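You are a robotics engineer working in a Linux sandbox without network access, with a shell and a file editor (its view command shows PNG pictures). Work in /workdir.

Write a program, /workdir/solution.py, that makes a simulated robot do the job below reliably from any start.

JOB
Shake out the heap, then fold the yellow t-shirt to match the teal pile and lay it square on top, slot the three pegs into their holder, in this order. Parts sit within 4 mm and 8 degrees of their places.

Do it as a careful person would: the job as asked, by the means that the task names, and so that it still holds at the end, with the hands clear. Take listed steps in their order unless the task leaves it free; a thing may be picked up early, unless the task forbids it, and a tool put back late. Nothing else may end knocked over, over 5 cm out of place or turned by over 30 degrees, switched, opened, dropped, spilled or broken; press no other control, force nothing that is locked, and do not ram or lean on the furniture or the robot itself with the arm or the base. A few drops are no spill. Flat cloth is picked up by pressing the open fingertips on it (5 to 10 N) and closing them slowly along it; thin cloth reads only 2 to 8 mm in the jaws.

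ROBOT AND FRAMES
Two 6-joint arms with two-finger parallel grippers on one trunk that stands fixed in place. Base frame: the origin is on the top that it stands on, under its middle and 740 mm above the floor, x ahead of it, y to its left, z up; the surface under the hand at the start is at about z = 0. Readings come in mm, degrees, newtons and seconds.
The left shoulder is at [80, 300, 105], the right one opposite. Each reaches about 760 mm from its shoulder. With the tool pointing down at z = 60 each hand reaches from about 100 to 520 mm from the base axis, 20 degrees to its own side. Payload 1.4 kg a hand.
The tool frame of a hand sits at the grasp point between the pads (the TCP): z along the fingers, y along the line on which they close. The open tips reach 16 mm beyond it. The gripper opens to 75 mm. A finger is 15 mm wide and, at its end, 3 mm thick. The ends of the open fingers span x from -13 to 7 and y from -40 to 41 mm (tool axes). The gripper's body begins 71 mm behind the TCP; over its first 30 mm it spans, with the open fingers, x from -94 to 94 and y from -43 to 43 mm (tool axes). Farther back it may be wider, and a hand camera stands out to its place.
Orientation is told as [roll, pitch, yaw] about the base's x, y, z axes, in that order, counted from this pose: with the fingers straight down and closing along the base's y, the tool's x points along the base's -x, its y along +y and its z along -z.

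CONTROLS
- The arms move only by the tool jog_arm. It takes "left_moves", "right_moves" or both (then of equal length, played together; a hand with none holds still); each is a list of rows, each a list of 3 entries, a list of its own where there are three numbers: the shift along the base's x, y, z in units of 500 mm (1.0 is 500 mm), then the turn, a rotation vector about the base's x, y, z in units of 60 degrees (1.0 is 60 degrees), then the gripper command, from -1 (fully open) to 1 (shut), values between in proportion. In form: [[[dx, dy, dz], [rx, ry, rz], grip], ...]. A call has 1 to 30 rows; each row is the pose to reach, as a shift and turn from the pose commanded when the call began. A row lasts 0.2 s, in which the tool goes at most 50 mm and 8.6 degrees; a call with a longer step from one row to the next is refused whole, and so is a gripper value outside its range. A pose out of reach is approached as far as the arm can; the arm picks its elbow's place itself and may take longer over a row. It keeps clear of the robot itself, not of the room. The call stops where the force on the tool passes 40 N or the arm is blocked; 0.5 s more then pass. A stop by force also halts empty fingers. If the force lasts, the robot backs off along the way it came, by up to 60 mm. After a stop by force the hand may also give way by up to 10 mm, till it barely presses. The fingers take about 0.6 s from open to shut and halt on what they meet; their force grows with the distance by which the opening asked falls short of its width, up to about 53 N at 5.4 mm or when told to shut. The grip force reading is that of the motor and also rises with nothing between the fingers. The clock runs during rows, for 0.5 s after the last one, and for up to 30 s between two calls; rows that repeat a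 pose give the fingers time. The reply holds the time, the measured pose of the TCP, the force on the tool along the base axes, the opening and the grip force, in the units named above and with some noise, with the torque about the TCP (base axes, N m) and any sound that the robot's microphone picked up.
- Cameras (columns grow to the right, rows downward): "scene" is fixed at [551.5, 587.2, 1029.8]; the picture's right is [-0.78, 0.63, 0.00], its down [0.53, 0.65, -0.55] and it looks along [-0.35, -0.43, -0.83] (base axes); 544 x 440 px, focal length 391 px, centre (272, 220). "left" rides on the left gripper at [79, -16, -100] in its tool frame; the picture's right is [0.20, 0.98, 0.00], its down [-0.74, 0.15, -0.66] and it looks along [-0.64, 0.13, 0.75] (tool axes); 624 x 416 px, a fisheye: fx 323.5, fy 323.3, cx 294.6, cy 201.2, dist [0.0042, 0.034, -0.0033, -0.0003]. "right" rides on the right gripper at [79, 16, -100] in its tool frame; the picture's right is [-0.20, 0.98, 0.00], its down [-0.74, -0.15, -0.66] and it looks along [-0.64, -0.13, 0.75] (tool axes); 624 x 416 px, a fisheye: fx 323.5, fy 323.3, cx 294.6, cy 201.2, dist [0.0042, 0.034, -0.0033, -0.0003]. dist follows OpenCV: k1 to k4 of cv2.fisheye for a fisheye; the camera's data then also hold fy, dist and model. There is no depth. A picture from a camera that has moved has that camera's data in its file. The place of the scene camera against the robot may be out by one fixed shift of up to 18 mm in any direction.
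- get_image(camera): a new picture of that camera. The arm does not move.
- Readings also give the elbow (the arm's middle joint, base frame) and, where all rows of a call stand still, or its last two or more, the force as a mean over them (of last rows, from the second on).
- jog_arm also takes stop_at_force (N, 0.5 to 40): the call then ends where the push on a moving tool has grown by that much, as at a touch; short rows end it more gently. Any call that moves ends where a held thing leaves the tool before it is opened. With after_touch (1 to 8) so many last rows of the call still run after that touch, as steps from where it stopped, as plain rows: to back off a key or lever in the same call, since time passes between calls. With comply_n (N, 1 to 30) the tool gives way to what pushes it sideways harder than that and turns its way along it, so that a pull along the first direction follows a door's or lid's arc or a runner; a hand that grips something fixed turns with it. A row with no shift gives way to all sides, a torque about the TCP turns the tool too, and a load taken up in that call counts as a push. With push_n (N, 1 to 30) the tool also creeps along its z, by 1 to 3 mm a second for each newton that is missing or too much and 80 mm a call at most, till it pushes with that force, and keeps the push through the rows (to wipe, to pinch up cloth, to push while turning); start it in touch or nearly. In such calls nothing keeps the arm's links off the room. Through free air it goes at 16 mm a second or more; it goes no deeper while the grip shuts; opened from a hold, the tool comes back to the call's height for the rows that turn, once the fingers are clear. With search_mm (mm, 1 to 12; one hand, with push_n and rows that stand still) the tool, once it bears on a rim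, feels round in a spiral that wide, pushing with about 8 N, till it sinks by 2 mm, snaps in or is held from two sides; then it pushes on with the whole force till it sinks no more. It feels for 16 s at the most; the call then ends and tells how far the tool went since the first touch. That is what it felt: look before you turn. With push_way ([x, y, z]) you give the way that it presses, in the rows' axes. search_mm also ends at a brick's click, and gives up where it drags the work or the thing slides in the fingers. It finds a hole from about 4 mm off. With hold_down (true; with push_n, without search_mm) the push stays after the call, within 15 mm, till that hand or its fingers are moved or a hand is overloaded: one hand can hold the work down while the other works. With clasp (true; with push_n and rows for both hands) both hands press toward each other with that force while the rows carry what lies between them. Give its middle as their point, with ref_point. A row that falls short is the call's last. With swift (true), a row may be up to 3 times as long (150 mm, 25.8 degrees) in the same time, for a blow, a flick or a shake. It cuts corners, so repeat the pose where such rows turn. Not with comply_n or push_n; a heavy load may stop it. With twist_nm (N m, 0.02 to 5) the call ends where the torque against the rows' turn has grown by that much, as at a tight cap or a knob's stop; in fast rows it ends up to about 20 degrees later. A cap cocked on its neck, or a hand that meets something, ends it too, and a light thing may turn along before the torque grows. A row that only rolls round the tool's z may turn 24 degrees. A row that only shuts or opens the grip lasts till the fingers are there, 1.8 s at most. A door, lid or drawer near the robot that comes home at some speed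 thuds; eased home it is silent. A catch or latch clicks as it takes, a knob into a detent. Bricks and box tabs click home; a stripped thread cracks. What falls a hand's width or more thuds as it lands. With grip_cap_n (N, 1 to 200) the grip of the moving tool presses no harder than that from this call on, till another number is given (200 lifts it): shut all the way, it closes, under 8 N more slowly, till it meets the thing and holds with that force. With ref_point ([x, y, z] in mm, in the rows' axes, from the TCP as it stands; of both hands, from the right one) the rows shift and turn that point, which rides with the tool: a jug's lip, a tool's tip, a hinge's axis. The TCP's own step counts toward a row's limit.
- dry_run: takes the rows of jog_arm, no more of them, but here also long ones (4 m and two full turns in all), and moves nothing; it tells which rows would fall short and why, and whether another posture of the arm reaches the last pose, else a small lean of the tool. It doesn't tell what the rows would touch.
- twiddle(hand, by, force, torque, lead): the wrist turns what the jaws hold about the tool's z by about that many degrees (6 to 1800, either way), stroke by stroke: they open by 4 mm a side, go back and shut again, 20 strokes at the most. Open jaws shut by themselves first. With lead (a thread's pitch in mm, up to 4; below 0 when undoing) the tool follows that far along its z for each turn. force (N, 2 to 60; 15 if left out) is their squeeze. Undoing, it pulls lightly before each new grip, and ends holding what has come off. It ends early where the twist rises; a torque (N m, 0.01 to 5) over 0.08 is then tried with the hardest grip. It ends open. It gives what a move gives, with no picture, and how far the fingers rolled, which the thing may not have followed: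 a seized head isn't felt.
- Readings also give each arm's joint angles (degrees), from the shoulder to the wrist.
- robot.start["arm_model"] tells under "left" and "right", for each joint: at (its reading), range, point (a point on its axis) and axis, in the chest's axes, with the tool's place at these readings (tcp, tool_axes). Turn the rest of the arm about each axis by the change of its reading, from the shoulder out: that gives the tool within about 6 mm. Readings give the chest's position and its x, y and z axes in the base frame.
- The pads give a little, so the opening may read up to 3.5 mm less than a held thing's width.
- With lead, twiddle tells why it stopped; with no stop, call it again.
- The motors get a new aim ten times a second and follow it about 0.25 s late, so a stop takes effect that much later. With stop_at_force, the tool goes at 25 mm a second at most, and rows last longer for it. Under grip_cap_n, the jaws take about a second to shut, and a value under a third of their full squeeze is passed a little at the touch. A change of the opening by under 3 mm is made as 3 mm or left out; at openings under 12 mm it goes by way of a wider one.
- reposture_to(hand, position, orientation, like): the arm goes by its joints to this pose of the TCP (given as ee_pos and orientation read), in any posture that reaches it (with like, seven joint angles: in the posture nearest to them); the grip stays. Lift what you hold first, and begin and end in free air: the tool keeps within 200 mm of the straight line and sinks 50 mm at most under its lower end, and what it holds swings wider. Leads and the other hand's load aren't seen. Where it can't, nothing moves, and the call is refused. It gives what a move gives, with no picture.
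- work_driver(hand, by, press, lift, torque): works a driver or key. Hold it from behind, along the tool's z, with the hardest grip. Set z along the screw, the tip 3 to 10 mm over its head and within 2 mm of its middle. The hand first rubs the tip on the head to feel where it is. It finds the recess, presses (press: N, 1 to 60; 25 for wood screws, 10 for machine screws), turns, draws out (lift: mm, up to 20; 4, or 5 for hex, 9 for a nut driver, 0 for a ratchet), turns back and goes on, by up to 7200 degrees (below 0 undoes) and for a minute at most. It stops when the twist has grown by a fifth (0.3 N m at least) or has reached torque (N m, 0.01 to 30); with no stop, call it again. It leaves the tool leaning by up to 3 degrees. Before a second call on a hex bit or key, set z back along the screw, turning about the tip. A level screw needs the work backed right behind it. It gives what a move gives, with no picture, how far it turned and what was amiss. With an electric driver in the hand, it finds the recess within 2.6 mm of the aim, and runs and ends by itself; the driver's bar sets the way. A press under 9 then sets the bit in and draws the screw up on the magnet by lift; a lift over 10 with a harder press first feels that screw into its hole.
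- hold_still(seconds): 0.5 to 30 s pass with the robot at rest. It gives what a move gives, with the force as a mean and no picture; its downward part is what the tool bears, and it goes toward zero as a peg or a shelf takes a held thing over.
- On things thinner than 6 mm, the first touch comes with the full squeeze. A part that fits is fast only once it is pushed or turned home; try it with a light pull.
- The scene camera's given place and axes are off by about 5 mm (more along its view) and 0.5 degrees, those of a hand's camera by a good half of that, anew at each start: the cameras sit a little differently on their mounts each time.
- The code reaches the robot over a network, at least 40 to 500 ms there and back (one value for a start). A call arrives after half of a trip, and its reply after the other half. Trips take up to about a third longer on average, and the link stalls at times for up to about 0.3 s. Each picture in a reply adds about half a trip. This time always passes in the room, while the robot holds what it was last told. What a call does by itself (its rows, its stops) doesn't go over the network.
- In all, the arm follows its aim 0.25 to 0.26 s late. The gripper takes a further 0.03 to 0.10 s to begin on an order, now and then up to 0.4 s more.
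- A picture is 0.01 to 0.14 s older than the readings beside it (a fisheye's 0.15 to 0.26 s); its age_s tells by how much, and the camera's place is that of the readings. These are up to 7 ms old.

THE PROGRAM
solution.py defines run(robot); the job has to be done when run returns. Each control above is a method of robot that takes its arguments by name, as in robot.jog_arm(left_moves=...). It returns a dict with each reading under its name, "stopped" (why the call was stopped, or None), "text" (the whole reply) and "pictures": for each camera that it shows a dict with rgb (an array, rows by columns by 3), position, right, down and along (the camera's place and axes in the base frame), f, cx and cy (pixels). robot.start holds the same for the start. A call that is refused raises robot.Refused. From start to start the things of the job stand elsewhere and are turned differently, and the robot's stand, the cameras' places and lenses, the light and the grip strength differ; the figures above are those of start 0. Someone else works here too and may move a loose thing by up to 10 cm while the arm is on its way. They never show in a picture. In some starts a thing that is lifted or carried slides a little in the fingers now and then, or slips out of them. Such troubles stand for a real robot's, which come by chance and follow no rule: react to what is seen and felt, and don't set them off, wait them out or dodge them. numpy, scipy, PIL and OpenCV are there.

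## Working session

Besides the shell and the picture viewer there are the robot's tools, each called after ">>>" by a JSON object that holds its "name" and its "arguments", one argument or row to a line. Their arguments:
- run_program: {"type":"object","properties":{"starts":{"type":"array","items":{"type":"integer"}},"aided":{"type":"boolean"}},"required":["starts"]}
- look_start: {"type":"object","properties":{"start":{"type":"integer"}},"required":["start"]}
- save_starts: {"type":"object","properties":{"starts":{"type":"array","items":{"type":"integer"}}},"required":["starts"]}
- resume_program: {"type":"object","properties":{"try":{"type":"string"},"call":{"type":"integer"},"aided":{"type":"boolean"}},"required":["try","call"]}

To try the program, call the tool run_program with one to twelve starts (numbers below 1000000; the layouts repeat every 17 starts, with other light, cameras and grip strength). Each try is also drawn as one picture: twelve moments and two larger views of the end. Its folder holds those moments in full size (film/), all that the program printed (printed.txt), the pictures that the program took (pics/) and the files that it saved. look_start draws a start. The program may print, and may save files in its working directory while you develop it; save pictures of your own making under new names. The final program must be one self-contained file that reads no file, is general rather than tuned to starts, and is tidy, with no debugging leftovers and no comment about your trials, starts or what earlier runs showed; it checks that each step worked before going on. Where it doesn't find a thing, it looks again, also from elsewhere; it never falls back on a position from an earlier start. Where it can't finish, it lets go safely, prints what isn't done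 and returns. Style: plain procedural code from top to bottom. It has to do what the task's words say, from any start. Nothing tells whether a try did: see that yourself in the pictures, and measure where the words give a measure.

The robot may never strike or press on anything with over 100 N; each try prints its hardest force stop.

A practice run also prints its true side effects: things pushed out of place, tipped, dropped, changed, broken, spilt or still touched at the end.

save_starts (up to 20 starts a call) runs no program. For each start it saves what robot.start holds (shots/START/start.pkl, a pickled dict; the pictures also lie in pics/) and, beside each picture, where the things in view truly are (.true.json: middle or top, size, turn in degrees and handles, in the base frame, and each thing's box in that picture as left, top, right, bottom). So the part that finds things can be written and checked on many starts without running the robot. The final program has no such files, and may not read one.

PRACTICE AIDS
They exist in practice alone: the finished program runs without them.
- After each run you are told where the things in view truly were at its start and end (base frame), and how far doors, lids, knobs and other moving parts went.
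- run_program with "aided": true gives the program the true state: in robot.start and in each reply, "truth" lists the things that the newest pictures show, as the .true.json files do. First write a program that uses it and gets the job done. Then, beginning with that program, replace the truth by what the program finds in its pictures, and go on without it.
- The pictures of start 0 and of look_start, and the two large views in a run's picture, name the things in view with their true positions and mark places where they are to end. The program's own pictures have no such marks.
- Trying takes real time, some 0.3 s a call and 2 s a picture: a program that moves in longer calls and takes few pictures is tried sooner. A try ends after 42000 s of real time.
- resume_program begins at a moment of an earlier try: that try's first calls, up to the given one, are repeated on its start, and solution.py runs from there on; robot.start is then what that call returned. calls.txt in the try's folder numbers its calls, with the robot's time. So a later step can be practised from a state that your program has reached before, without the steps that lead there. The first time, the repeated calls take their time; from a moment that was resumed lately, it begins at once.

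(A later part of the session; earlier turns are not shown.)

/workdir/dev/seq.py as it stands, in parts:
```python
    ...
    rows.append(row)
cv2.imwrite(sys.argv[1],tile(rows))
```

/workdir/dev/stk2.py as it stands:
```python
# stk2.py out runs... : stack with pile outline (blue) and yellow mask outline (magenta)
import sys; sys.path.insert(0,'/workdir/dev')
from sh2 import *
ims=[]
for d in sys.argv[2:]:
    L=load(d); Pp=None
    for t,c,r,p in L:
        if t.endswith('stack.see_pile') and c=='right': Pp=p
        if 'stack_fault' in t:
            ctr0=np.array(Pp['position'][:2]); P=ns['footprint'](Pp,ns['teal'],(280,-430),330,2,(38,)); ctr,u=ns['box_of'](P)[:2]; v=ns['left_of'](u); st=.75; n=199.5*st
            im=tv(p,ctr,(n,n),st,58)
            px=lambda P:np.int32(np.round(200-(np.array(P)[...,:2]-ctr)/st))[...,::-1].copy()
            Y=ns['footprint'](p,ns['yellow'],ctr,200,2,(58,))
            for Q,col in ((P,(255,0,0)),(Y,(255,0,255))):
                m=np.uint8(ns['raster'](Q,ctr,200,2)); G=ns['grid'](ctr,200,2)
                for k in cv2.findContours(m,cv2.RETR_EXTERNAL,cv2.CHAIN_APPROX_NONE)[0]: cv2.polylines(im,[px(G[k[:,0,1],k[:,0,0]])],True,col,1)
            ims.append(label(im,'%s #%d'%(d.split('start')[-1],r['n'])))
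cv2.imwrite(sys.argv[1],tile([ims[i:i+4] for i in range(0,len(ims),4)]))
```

>>> {"name": "run_program", "arguments": {
  "starts": [17,18,21,29,30,33,5,9,25,32,14,2],
  "aided": true
}}

```text
start 17: the program ran to its end; ended at 606 s after 349 calls; force stops 0; side effects: none; picture: runs/034_start17/film.png
truly, at the start (base frame, mm): yellow t-shirt middle [357.0, 336.0, 33.0], its own corners (two of the hem, then the upper outer ends) [[292.0, 333.0, 2.0], [347.0, 331.0, 1.0], [385.0, 238.0, 1.0], [300.0, 414.0, 6.0]], the middle of its top edge [439.0, 330.0, 2.0], 20% lying open; peg holder middle [497.0, -245.0, 8.0], turned 90.0 degrees; red peg middle [495.0, -444.0, 17.0], turned 80.0 degrees; red peg middle [503.0, -398.0, 17.0], turned 80.0 degrees; red peg middle [511.0, -351.0, 17.0], turned 80.0 degrees; folded teal t-shirt middle [282.0, -361.0, 39.0], turned 92.0 degrees; folded teal t-shirt middle [283.0, -365.0, 18.0], turned 90.0 degrees; laundry board middle [285.0, -364.0, 4.0], turned 91.0 degrees; clothes peg board middle [503.0, -398.0, 4.0], turned 80.0 degrees; checked napkin middle [223.0, -572.0, 25.0], its own corners [[254.0, -575.0, 1.0], [195.0, -499.0, 5.0], [148.0, -575.0, 39.0], [313.0, -604.0, 2.0]], 20% lying open
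truly, at the end (base frame, mm): yellow t-shirt middle [325.0, 79.0, 10.0], its own corners (two of the hem, then the upper outer ends) [[533.0, 220.0, 12.0], [524.0, -36.0, 4.0], [184.0, -50.0, 5.0], [275.0, 225.0, 7.0]], the middle of its top edge [294.0, 84.0, 8.0], 66% lying open; peg holder middle [494.0, -166.0, 8.0], turned 87.0 degrees; red peg middle [492.0, -196.0, 17.0], turned 86.0 degrees; red peg middle [494.0, -166.0, 17.0], turned 88.0 degrees; red peg middle [497.0, -137.0, 17.0], turned 87.0 degrees; checked napkin middle [223.0, -572.0, 25.0], its own corners [[254.0, -575.0, 1.0], [195.0, -499.0, 5.0], [148.0, -575.0, 39.0], [313.0, -604.0, 2.0]], 20% lying open; folded teal t-shirt middle [282.0, -361.0, 39.0], turned 92.0 degrees; folded teal t-shirt middle [283.0, -365.0, 18.0], turned 90.0 degrees; laundry board middle [285.0, -364.0, 4.0], turned 91.0 degrees; clothes peg board middle [503.0, -398.0, 4.0], turned 80.0 degrees
FAILED the shirt does not come to lie flat
pegs done

start 18: the program ran to its end; ended at 554 s after 361 calls; force stops 0; side effects: none; picture: runs/034_start18/film.png
truly, at the start (base frame, mm): yellow t-shirt middle [347.0, 174.0, 33.0], its own corners (two of the hem, then the upper outer ends) [[412.0, 177.0, 2.0], [357.0, 179.0, 1.0], [319.0, 272.0, 1.0], [404.0, 96.0, 6.0]], the middle of its top edge [265.0, 180.0, 2.0], 20% lying open; peg holder middle [500.0, -392.0, 8.0], turned 86.0 degrees; red peg middle [501.0, -587.0, 17.0], turned 93.0 degrees; red peg middle [498.0, -540.0, 17.0], turned 93.0 degrees; red peg middle [496.0, -493.0, 17.0], turned 93.0 degrees; folded teal t-shirt middle [275.0, -494.0, 39.0], turned 96.0 degrees; folded teal t-shirt middle [274.0, -501.0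, 18.0], turned 93.0 degrees; laundry board middle [278.0, -497.0, 4.0], turned 95.0 degrees; checked napkin middle [223.0, -722.0, 25.0], its own corners [[254.0, -725.0, 1.0], [195.0, -649.0, 5.0], [148.0, -725.0, 39.0], [313.0, -754.0, 2.0]], 20% lying open; clothes peg board middle [498.0, -540.0, 4.0], turned 93.0 degrees
truly, at the end (base frame, mm): yellow t-shirt middle [297.0, -487.0, 64.0], its own corners (two of the hem, then the upper outer ends) [[213.0, -541.0, 57.0], [204.0, -476.0, 58.0], [267.0, -545.0, 62.0], [303.0, -456.0, 59.0]], the middle of its top edge [184.0, -505.0, 51.0], 25% lying open; peg holder middle [495.0, -400.0, 8.0], turned 86.0 degrees; red peg middle [493.0, -430.0, 17.0], turned 87.0 degrees; red peg middle [497.0, -400.0, 17.0], turned 86.0 degrees; red peg middle [499.0, -369.0, 17.0], turned 86.0 degrees; folded teal t-shirt middle [275.0, -494.0, 39.0], turned 96.0 degrees; folded teal t-shirt middle [275.0, -501.0, 18.0], turned 93.0 degrees; laundry board middle [278.0, -497.0, 4.0], turned 95.0 degrees; checked napkin middle [223.0, -722.0, 25.0], its own corners [[254.0, -725.0, 1.0], [195.0, -649.0, 5.0], [148.0, -725.0, 39.0], [313.0, -754.0, 2.0]], 20% lying open; clothes peg board middle [499.0, -540.0, 4.0], turned 93.0 degrees
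Trying again, as the fingers do not get hold of the cloth
Trying again, as the holder is not where it was seen
pegs done

start 21: the program ran to its end; ended at 225 s after 198 calls; force stops 1, the hardest at 40 N; side effects: none; picture: runs/034_start21/film.png
truly, at the start (base frame, mm): yellow t-shirt middle [347.0, 174.0, 33.0], its own corners (two of the hem, then the upper outer ends) [[412.0, 177.0, 2.0], [357.0, 179.0, 1.0], [319.0, 272.0, 1.0], [404.0, 96.0, 6.0]], the middle of its top edge [265.0, 180.0, 2.0], 20% lying open; peg holder middle [497.0, -395.0, 8.0], turned 90.0 degrees; red peg middle [499.0, -588.0, 17.0], turned 90.0 degrees; red peg middle [499.0, -541.0, 17.0], turned 90.0 degrees; red peg middle [499.0, -494.0, 17.0], turned 90.0 degrees; folded teal t-shirt middle [277.0, -469.0, 39.0], turned 95.0 degrees; folded teal t-shirt middle [276.0, -475.0, 18.0], turned 93.0 degrees; laundry board middle [280.0, -471.0, 4.0], turned 94.0 degrees; checked napkin middle [223.0, -722.0, 25.0], its own corners [[254.0, -725.0, 1.0], [195.0, -649.0, 5.0], [148.0, -725.0, 39.0], [313.0, -754.0, 2.0]], 20% lying open; clothes peg board middle [499.0, -541.0, 4.0], turned 90.0 degrees
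truly, at the end (base frame, mm): yellow t-shirt middle [347.0, 174.0, 30.0], its own corners (two of the hem, then the upper outer ends) [[412.0, 177.0, 2.0], [356.0, 179.0, 1.0], [319.0, 272.0, 1.0], [404.0, 96.0, 6.0]], the middle of its top edge [265.0, 180.0, 2.0], 20% lying open; peg holder middle [514.0, -393.0, 8.0], turned 92.0 degrees; red peg middle [513.0, -422.0, 17.0], turned 92.0 degrees; red peg middle [515.0, -393.0, 17.0], turned 93.0 degrees; red peg middle [515.0, -364.0, 17.0], turned 92.0 degrees; folded teal t-shirt middle [277.0, -469.0, 39.0], turned 95.0 degrees; folded teal t-shirt middle [276.0, -475.0, 18.0], turned 93.0 degrees; laundry board middle [280.0, -471.0, 4.0], turned 94.0 degrees; checked napkin middle [223.0, -722.0, 25.0], its own corners [[254.0, -725.0, 1.0], [195.0, -649.0, 5.0], [148.0, -725.0, 39.0], [313.0, -754.0, 2.0]], 20% lying open; clothes peg board middle [499.0, -541.0, 4.0], turned 90.0 degrees
FAILED the cloth is not where it was seen
FAILED the cloth is not where it was seen
Trying again, as the holder is not where it was seen
pegs done

start 29: the program ran to its end; ended at 667 s after 335 calls; force stops 0; side effects: none; picture: runs/034_start29/film.png
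truly, at the start (base frame, mm): yellow t-shirt middle [347.0, 324.0, 33.0], its own corners (two of the hem, then the upper outer ends) [[412.0, 327.0, 2.0], [357.0, 329.0, 1.0], [319.0, 422.0, 1.0], [404.0, 246.0, 6.0]], the middle of its top edge [265.0, 330.0, 2.0], 20% lying open; peg holder middle [513.0, -240.0, 8.0], turned 84.0 degrees; red peg middle [509.0, -446.0, 17.0], turned 88.0 degrees; red peg middle [511.0, -399.0, 17.0], turned 88.0 degrees; red peg middle [512.0, -352.0, 17.0], turned 88.0 degrees; folded teal t-shirt middle [280.0, -321.0, 39.0], turned 92.0 degrees; folded teal t-shirt middle [282.0, -325.0, 18.0], turned 89.0 degrees; laundry board middle [283.0, -324.0, 4.0], turned 91.0 degrees; clothes peg board middle [511.0, -399.0, 4.0], turned 88.0 degrees; checked napkin middle [223.0, -572.0, 25.0], its own corners [[254.0, -575.0, 1.0], [195.0, -499.0, 5.0], [148.0, -575.0, 39.0], [313.0, -604.0, 2.0]], 20% lying open
truly, at the end (base frame, mm): yellow t-shirt middle [285.0, -337.0, 66.0], its own corners (two of the hem, then the upper outer ends) [[180.0, -376.0, 56.0], [193.0, -312.0, 68.0], [258.0, -387.0, 67.0], [295.0, -339.0, 61.0]], the middle of its top edge [178.0, -316.0, 59.0], 25% lying open; peg holder middle [512.0, -239.0, 8.0], turned 85.0 degrees; red peg middle [509.0, -268.0, 17.0], turned 85.0 degrees; red peg middle [514.0, -240.0, 17.0], turned 85.0 degrees; red peg middle [517.0, -209.0, 17.0], turned 86.0 degrees; checked napkin middle [223.0, -572.0, 25.0], its own corners [[254.0, -575.0, 1.0], [195.0, -499.0, 5.0], [148.0, -575.0, 39.0], [313.0, -604.0, 2.0]], 20% lying open; folded teal t-shirt middle [280.0, -321.0, 39.0], turned 92.0 degrees; folded teal t-shirt middle [282.0, -325.0, 18.0], turned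 89.0 degrees; laundry board middle [283.0, -324.0, 4.0], turned 91.0 degrees; clothes peg board middle [511.0, -399.0, 4.0], turned 88.0 degrees
pegs done

start 30: the program ran to its end; ended at 134 s after 111 calls; force stops 0; side effects: none; picture: runs/034_start30/film.png
truly, at the start (base frame, mm): yellow t-shirt middle [347.0, 174.0, 33.0], its own corners (two of the hem, then the upper outer ends) [[412.0, 177.0, 2.0], [357.0, 179.0, 1.0], [319.0, 272.0, 1.0], [404.0, 96.0, 6.0]], the middle of its top edge [265.0, 180.0, 2.0], 20% lying open; peg holder middle [505.0, -397.0, 8.0], turned 88.0 degrees; red peg middle [489.0, -597.0, 17.0], turned 89.0 degrees; red peg middle [489.0, -550.0, 17.0], turned 89.0 degrees; red peg middle [490.0, -503.0, 17.0], turned 89.0 degrees; folded teal t-shirt middle [279.0, -495.0, 39.0], turned 89.0 degrees; folded teal t-shirt middle [280.0, -497.0, 18.0], turned 87.0 degrees; laundry board middle [281.0, -498.0, 4.0], turned 88.0 degrees; checked napkin middle [223.0, -722.0, 25.0], its own corners [[254.0, -725.0, 1.0], [195.0, -649.0, 5.0], [148.0, -725.0, 39.0], [313.0, -754.0, 2.0]], 20% lying open; clothes peg board middle [489.0, -550.0, 4.0], turned 89.0 degrees
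truly, at the end (base frame, mm): yellow t-shirt middle [347.0, 174.0, 32.0], its own corners (two of the hem, then the upper outer ends) [[412.0, 177.0, 2.0], [357.0, 179.0, 1.0], [319.0, 272.0, 1.0], [404.0, 96.0, 6.0]], the middle of its top edge [265.0, 180.0, 2.0], 20% lying open; peg holder middle [504.0, -392.0, 8.0], turned 87.0 degrees; red peg middle [505.0, -422.0, 17.0], turned 87.0 degrees; red peg middle [503.0, -393.0, 17.0], turned 87.0 degrees; red peg middle [505.0, -363.0, 17.0], turned 87.0 degrees; folded teal t-shirt middle [279.0, -495.0, 39.0], turned 89.0 degrees; folded teal t-shirt middle [280.0, -497.0, 18.0], turned 87.0 degrees; laundry board middle [281.0, -498.0, 4.0], turned 88.0 degrees; checked napkin middle [223.0, -722.0, 25.0], its own corners [[254.0, -725.0, 1.0], [195.0, -649.0, 5.0], [148.0, -725.0, 39.0], [313.0, -754.0, 2.0]], 20% lying open
FAILED the cloth is not where it was seen
FAILED the cloth is not where it was seen
pegs done

start 33: the program ran to its end; ended at 487 s after 308 calls; force stops 0; side effects: none; picture: runs/034_start33/film.png
truly, at the start (base frame, mm): yellow t-shirt middle [347.0, 174.0, 33.0], its own corners (two of the hem, then the upper outer ends) [[412.0, 177.0, 2.0], [357.0, 179.0, 1.0], [319.0, 272.0, 1.0], [404.0, 96.0, 6.0]], the middle of its top edge [265.0, 180.0, 2.0], 20% lying open; peg holder middle [497.0, -395.0, 8.0], turned 90.0 degrees; red peg middle [507.0, -586.0, 17.0], turned 89.0 degrees; red peg middle [508.0, -539.0, 17.0], turned 89.0 degrees; red peg middle [508.0, -492.0, 17.0], turned 89.0 degrees; folded teal t-shirt middle [274.0, -451.0, 39.0], turned 97.0 degrees; folded teal t-shirt middle [274.0, -458.0, 18.0], turned 95.0 degrees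; laundry board middle [278.0, -453.0, 4.0], turned 96.0 degrees; checked napkin middle [223.0, -722.0, 25.0], its own corners [[254.0, -725.0, 1.0], [195.0, -649.0, 5.0], [148.0, -725.0, 39.0], [313.0, -754.0, 2.0]], 20% lying open; clothes peg board middle [508.0, -539.0, 4.0], turned 89.0 degrees
truly, at the end (base frame, mm): yellow t-shirt middle [341.0, -34.0, 7.0], its own corners (two of the hem, then the upper outer ends) [[506.0, 138.0, 7.0], [572.0, -109.0, 2.0], [389.0, -186.0, 13.0], [171.0, 129.0, 6.0]], the middle of its top edge [171.0, -125.0, 2.0], 81% lying open; peg holder middle [500.0, -399.0, 8.0], turned 89.0 degrees; red peg middle [500.0, -430.0, 17.0], turned 90.0 degrees; red peg middle [501.0, -399.0, 17.0], turned 89.0 degrees; red peg middle [502.0, -370.0, 17.0], turned 89.0 degrees; checked napkin middle [223.0, -722.0, 25.0], its own corners [[254.0, -725.0, 1.0], [195.0, -649.0, 5.0], [148.0, -725.0, 39.0], [313.0, -754.0, 2.0]], 20% lying open; folded teal t-shirt middle [274.0, -451.0, 39.0], turned 97.0 degrees; folded teal t-shirt middle [274.0, -458.0, 18.0], turned 95.0 degrees; laundry board middle [278.0, -453.0, 4.0], turned 96.0 degrees
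FAILED the shirt does not come to lie flat
pegs done

start 5: the program ran to its end; ended at 487 s after 310 calls; force stops 1, the hardest at 42 N; side effects: none; picture: runs/034_start5/film.png
truly, at the start (base frame, mm): yellow t-shirt middle [357.0, 186.0, 33.0], its own corners (two of the hem, then the upper outer ends) [[292.0, 183.0, 2.0], [347.0, 181.0, 1.0], [385.0, 88.0, 1.0], [300.0, 264.0, 6.0]], the middle of its top edge [439.0, 180.0, 2.0], 20% lying open; peg holder middle [497.0, -395.0, 8.0], turned 90.0 degrees; red peg middle [505.0, -593.0, 17.0], turned 95.0 degrees; red peg middle [500.0, -546.0, 17.0], turned 95.0 degrees; red peg middle [496.0, -500.0, 17.0], turned 95.0 degrees; folded teal t-shirt middle [282.0, -486.0, 39.0], turned 89.0 degrees; folded teal t-shirt middle [284.0, -488.0, 18.0], turned 87.0 degrees; laundry board middle [285.0, -489.0, 4.0], turned 88.0 degrees; checked napkin middle [223.0, -722.0, 25.0], its own corners [[254.0, -725.0, 1.0], [195.0, -649.0, 5.0], [148.0, -725.0, 39.0], [313.0, -754.0, 2.0]], 20% lying open; clothes peg board middle [500.0, -546.0, 4.0], turned 95.0 degrees
truly, at the end (base frame, mm): yellow t-shirt middle [289.0, -487.0, 64.0], its own corners (two of the hem, then the upper outer ends) [[204.0, -516.0, 64.0], [199.0, -463.0, 60.0], [258.0, -536.0, 68.0], [304.0, -473.0, 68.0]], the middle of its top edge [178.0, -485.0, 53.0], 25% lying open; peg holder middle [500.0, -402.0, 8.0], turned 89.0 degrees; red peg middle [501.0, -433.0, 17.0], turned 89.0 degrees; red peg middle [501.0, -403.0, 17.0], turned 89.0 degrees; red peg middle [501.0, -373.0, 17.0], turned 89.0 degrees; folded teal t-shirt middle [282.0, -486.0, 39.0], turned 89.0 degrees; folded teal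 t-shirt middle [284.0, -488.0, 18.0], turned 87.0 degrees; laundry board middle [285.0, -489.0, 4.0], turned 88.0 degrees; checked napkin middle [223.0, -722.0, 25.0], its own corners [[254.0, -725.0, 1.0], [195.0, -649.0, 5.0], [148.0, -725.0, 39.0], [313.0, -754.0, 2.0]], 20% lying open; clothes peg board middle [500.0, -546.0, 4.0], turned 95.0 degrees
Trying again, as the cloth is not where it was seen
pegs done

start 9: the program ran to its end; ended at 224 s after 167 calls; force stops 0; side effects: none; picture: runs/034_start9/film.png
truly, at the start (base frame, mm): yellow t-shirt middle [357.0, 186.0, 33.0], its own corners (two of the hem, then the upper outer ends) [[292.0, 183.0, 2.0], [347.0, 181.0, 1.0], [385.0, 88.0, 1.0], [300.0, 264.0, 6.0]], the middle of its top edge [439.0, 180.0, 2.0], 20% lying open; peg holder middle [497.0, -395.0, 8.0], turned 90.0 degrees; red peg middle [497.0, -587.0, 17.0], turned 90.0 degrees; red peg middle [497.0, -540.0, 17.0], turned 90.0 degrees; red peg middle [497.0, -493.0, 17.0], turned 90.0 degrees; folded teal t-shirt middle [278.0, -443.0, 39.0], turned 88.0 degrees; folded teal t-shirt middle [279.0, -444.0, 18.0], turned 86.0 degrees; laundry board middle [280.0, -446.0, 4.0], turned 87.0 degrees; checked napkin middle [223.0, -722.0, 25.0], its own corners [[254.0, -725.0, 1.0], [195.0, -649.0, 5.0], [148.0, -725.0, 39.0], [313.0, -754.0, 2.0]], 20% lying open; clothes peg board middle [497.0, -540.0, 4.0], turned 90.0 degrees
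truly, at the end (base frame, mm): yellow t-shirt middle [357.0, 186.0, 32.0], its own corners (two of the hem, then the upper outer ends) [[292.0, 183.0, 2.0], [347.0, 181.0, 1.0], [385.0, 88.0, 1.0], [300.0, 264.0, 6.0]], the middle of its top edge [439.0, 180.0, 2.0], 20% lying open; peg holder middle [497.0, -406.0, 8.0], turned 92.0 degrees; red peg middle [498.0, -435.0, 17.0], turned 92.0 degrees; red peg middle [498.0, -406.0, 17.0], turned 91.0 degrees; red peg middle [496.0, -376.0, 17.0], turned 92.0 degrees; folded teal t-shirt middle [278.0, -443.0, 39.0], turned 88.0 degrees; folded teal t-shirt middle [279.0, -444.0, 18.0], turned 86.0 degrees; laundry board middle [280.0, -446.0, 4.0], turned 87.0 degrees; checked napkin middle [223.0, -722.0, 25.0], its own corners [[254.0, -725.0, 1.0], [195.0, -649.0, 5.0], [148.0, -725.0, 39.0], [313.0, -754.0, 2.0]], 20% lying open; clothes peg board middle [497.0, -540.0, 4.0], turned 90.0 degrees
FAILED the cloth is not where it was seen
FAILED the cloth is not where it was seen
pegs done

start 25: the program ran to its end; ended at 599 s after 345 calls; force stops 0; side effects: none; picture: runs/034_start25/film.png
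truly, at the start (base frame, mm): yellow t-shirt middle [347.0, 174.0, 33.0], its own corners (two of the hem, then the upper outer ends) [[412.0, 177.0, 2.0], [357.0, 179.0, 1.0], [319.0, 272.0, 1.0], [404.0, 96.0, 6.0]], the middle of its top edge [265.0, 180.0, 2.0], 20% lying open; peg holder middle [497.0, -396.0, 8.0], turned 86.0 degrees; red peg middle [497.0, -587.0, 17.0], turned 90.0 degrees; red peg middle [497.0, -540.0, 17.0], turned 90.0 degrees; red peg middle [497.0, -493.0, 17.0], turned 90.0 degrees; folded teal t-shirt middle [284.0, -476.0, 39.0], turned 95.0 degrees; folded teal t-shirt middle [283.0, -482.0, 18.0], turned 92.0 degrees; laundry board middle [287.0, -479.0, 4.0], turned 93.0 degrees; checked napkin middle [223.0, -722.0, 25.0], its own corners [[254.0, -725.0, 1.0], [195.0, -649.0, 5.0], [148.0, -725.0, 39.0], [313.0, -754.0, 2.0]], 20% lying open; clothes peg board middle [497.0, -540.0, 4.0], turned 90.0 degrees
truly, at the end (base frame, mm): yellow t-shirt middle [355.0, -3.0, 6.0], its own corners (two of the hem, then the upper outer ends) [[143.0, -108.0, 19.0], [163.0, 100.0, 2.0], [454.0, 156.0, 1.0], [429.0, -173.0, 10.0]], the middle of its top edge [547.0, -8.0, 2.0], 85% lying open; peg holder middle [497.0, -396.0, 8.0], turned 86.0 degrees; red peg middle [497.0, -587.0, 17.0], turned 90.0 degrees; red peg middle [497.0, -540.0, 17.0], turned 90.0 degrees; red peg middle [497.0, -493.0, 17.0], turned 90.0 degrees
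FAILED the shirt does not lie neatly on the pile
Trying again, as the cloth slipped from the fingers
STOPPED Late()

start 32: the program ran to its end; ended at 449 s after 243 calls; force stops 0; side effects: none; picture: runs/034_start32/film.png
truly, at the start (base frame, mm): yellow t-shirt middle [347.0, 174.0, 33.0], its own corners (two of the hem, then the upper outer ends) [[412.0, 177.0, 2.0], [357.0, 179.0, 1.0], [319.0, 272.0, 1.0], [404.0, 96.0, 6.0]], the middle of its top edge [265.0, 180.0, 2.0], 20% lying open; peg holder middle [497.0, -395.0, 8.0], turned 90.0 degrees; red peg middle [497.0, -587.0, 17.0], turned 90.0 degrees; red peg middle [497.0, -540.0, 17.0], turned 90.0 degrees; red peg middle [497.0, -493.0, 17.0], turned 90.0 degrees; folded teal t-shirt middle [290.0, -496.0, 39.0], turned 89.0 degrees; folded teal t-shirt middle [291.0, -498.0, 18.0], turned 87.0 degrees; laundry board middle [292.0, -499.0, 4.0], turned 88.0 degrees; checked napkin middle [223.0, -722.0, 25.0], its own corners [[254.0, -725.0, 1.0], [195.0, -649.0, 5.0], [148.0, -725.0, 39.0], [313.0, -754.0, 2.0]], 20% lying open; clothes peg board middle [497.0, -540.0, 4.0], turned 90.0 degrees
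truly, at the end (base frame, mm): yellow t-shirt middle [300.0, -486.0, 66.0], its own corners (two of the hem, then the upper outer ends) [[203.0, -505.0, 59.0], [202.0, -461.0, 68.0], [296.0, -511.0, 62.0], [295.0, -464.0, 73.0]], the middle of its top edge [196.0, -471.0, 62.0], 23% lying open; peg holder middle [499.0, -398.0, 8.0], turned 91.0 degrees; red peg middle [499.0, -428.0, 17.0], turned 91.0 degrees; red peg middle [500.0, -397.0, 17.0], turned 90.0 degrees; red peg middle [499.0, -367.0, 17.0], turned 91.0 degrees
pegs done

start 14: the program ran to its end; ended at 460 s after 278 calls; force stops 0; side effects: none; picture: runs/034_start14/film.png
truly, at the start (base frame, mm): yellow t-shirt middle [358.0, 336.0, 32.0], its own corners (two of the hem, then the upper outer ends) [[292.0, 333.0, 2.0], [347.0, 331.0, 1.0], [385.0, 238.0, 1.0], [300.0, 414.0, 6.0]], the middle of its top edge [439.0, 330.0, 2.0], 20% lying open; peg holder middle [512.0, -244.0, 8.0], turned 87.0 degrees; red peg middle [497.0, -437.0, 17.0], turned 90.0 degrees; red peg middle [497.0, -390.0, 17.0], turned 90.0 degrees; red peg middle [497.0, -343.0, 17.0], turned 90.0 degrees; folded teal t-shirt middle [279.0, -366.0, 39.0], turned 93.0 degrees; folded teal t-shirt middle [280.0, -371.0, 18.0], turned 90.0 degrees; clothes peg board middle [497.0, -390.0, 4.0], turned 90.0 degrees; laundry board middle [282.0, -369.0, 4.0], turned 92.0 degrees; checked napkin middle [223.0, -572.0, 25.0], its own corners [[254.0, -575.0, 1.0], [195.0, -499.0, 5.0], [148.0, -575.0, 39.0], [313.0, -604.0, 2.0]], 20% lying open
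truly, at the end (base frame, mm): yellow t-shirt middle [290.0, -366.0, 64.0], its own corners (two of the hem, then the upper outer ends) [[196.0, -376.0, 56.0], [194.0, -350.0, 53.0], [279.0, -428.0, 74.0], [270.0, -362.0, 55.0]], the middle of its top edge [177.0, -347.0, 53.0], 25% lying open; peg holder middle [512.0, -243.0, 8.0], turned 87.0 degrees; red peg middle [512.0, -272.0, 17.0], turned 87.0 degrees; red peg middle [514.0, -243.0, 17.0], turned 87.0 degrees; red peg middle [514.0, -213.0, 17.0], turned 88.0 degrees; checked napkin middle [223.0, -572.0, 25.0], its own corners [[254.0, -575.0, 1.0], [195.0, -499.0, 5.0], [148.0, -575.0, 39.0], [313.0, -604.0, 2.0]], 20% lying open; folded teal t-shirt middle [279.0, -366.0, 39.0], turned 93.0 degrees; folded teal t-shirt middle [280.0, -371.0, 18.0], turned 90.0 degrees; laundry board middle [282.0, -369.0, 4.0], turned 92.0 degrees; clothes peg board middle [497.0, -390.0, 4.0], turned 90.0 degrees
pegs done

start 2: the program ran to its end; ended at 500 s after 288 calls; force stops 0; side effects: none; picture: runs/034_start2/film.png
truly, at the start (base frame, mm): yellow t-shirt middle [357.0, 186.0, 33.0], its own corners (two of the hem, then the upper outer ends) [[292.0, 183.0, 2.0], [347.0, 181.0, 1.0], [385.0, 88.0, 1.0], [300.0, 264.0, 6.0]], the middle of its top edge [439.0, 180.0, 2.0], 20% lying open; peg holder middle [494.0, -391.0, 8.0], turned 91.0 degrees; red peg middle [490.0, -585.0, 17.0], turned 87.0 degrees; red peg middle [493.0, -538.0, 17.0], turned 87.0 degrees; red peg middle [495.0, -491.0, 17.0], turned 87.0 degrees; folded teal t-shirt middle [284.0, -519.0, 39.0], turned 90.0 degrees; folded teal t-shirt middle [285.0, -522.0, 18.0], turned 88.0 degrees; laundry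 board middle [287.0, -522.0, 4.0], turned 89.0 degrees; checked napkin middle [223.0, -722.0, 25.0], its own corners [[254.0, -725.0, 1.0], [195.0, -649.0, 5.0], [148.0, -725.0, 39.0], [313.0, -754.0, 2.0]], 20% lying open; clothes peg board middle [493.0, -538.0, 4.0], turned 87.0 degrees
truly, at the end (base frame, mm): yellow t-shirt middle [308.0, -505.0, 65.0], its own corners (two of the hem, then the upper outer ends) [[226.0, -520.0, 54.0], [251.0, -474.0, 63.0], [263.0, -547.0, 69.0], [267.0, -481.0, 55.0]], the middle of its top edge [189.0, -502.0, 51.0], 26% lying open; peg holder middle [495.0, -387.0, 8.0], turned 91.0 degrees; red peg middle [497.0, -417.0, 17.0], turned 91.0 degrees; red peg middle [496.0, -387.0, 17.0], turned 91.0 degrees; red peg middle [495.0, -357.0, 17.0], turned 91.0 degrees; checked napkin middle [223.0, -722.0, 25.0], its own corners [[254.0, -725.0, 1.0], [195.0, -649.0, 5.0], [148.0, -725.0, 39.0], [313.0, -754.0, 2.0]], 20% lying open
Trying again, as the holder is not where it was seen
pegs done
```

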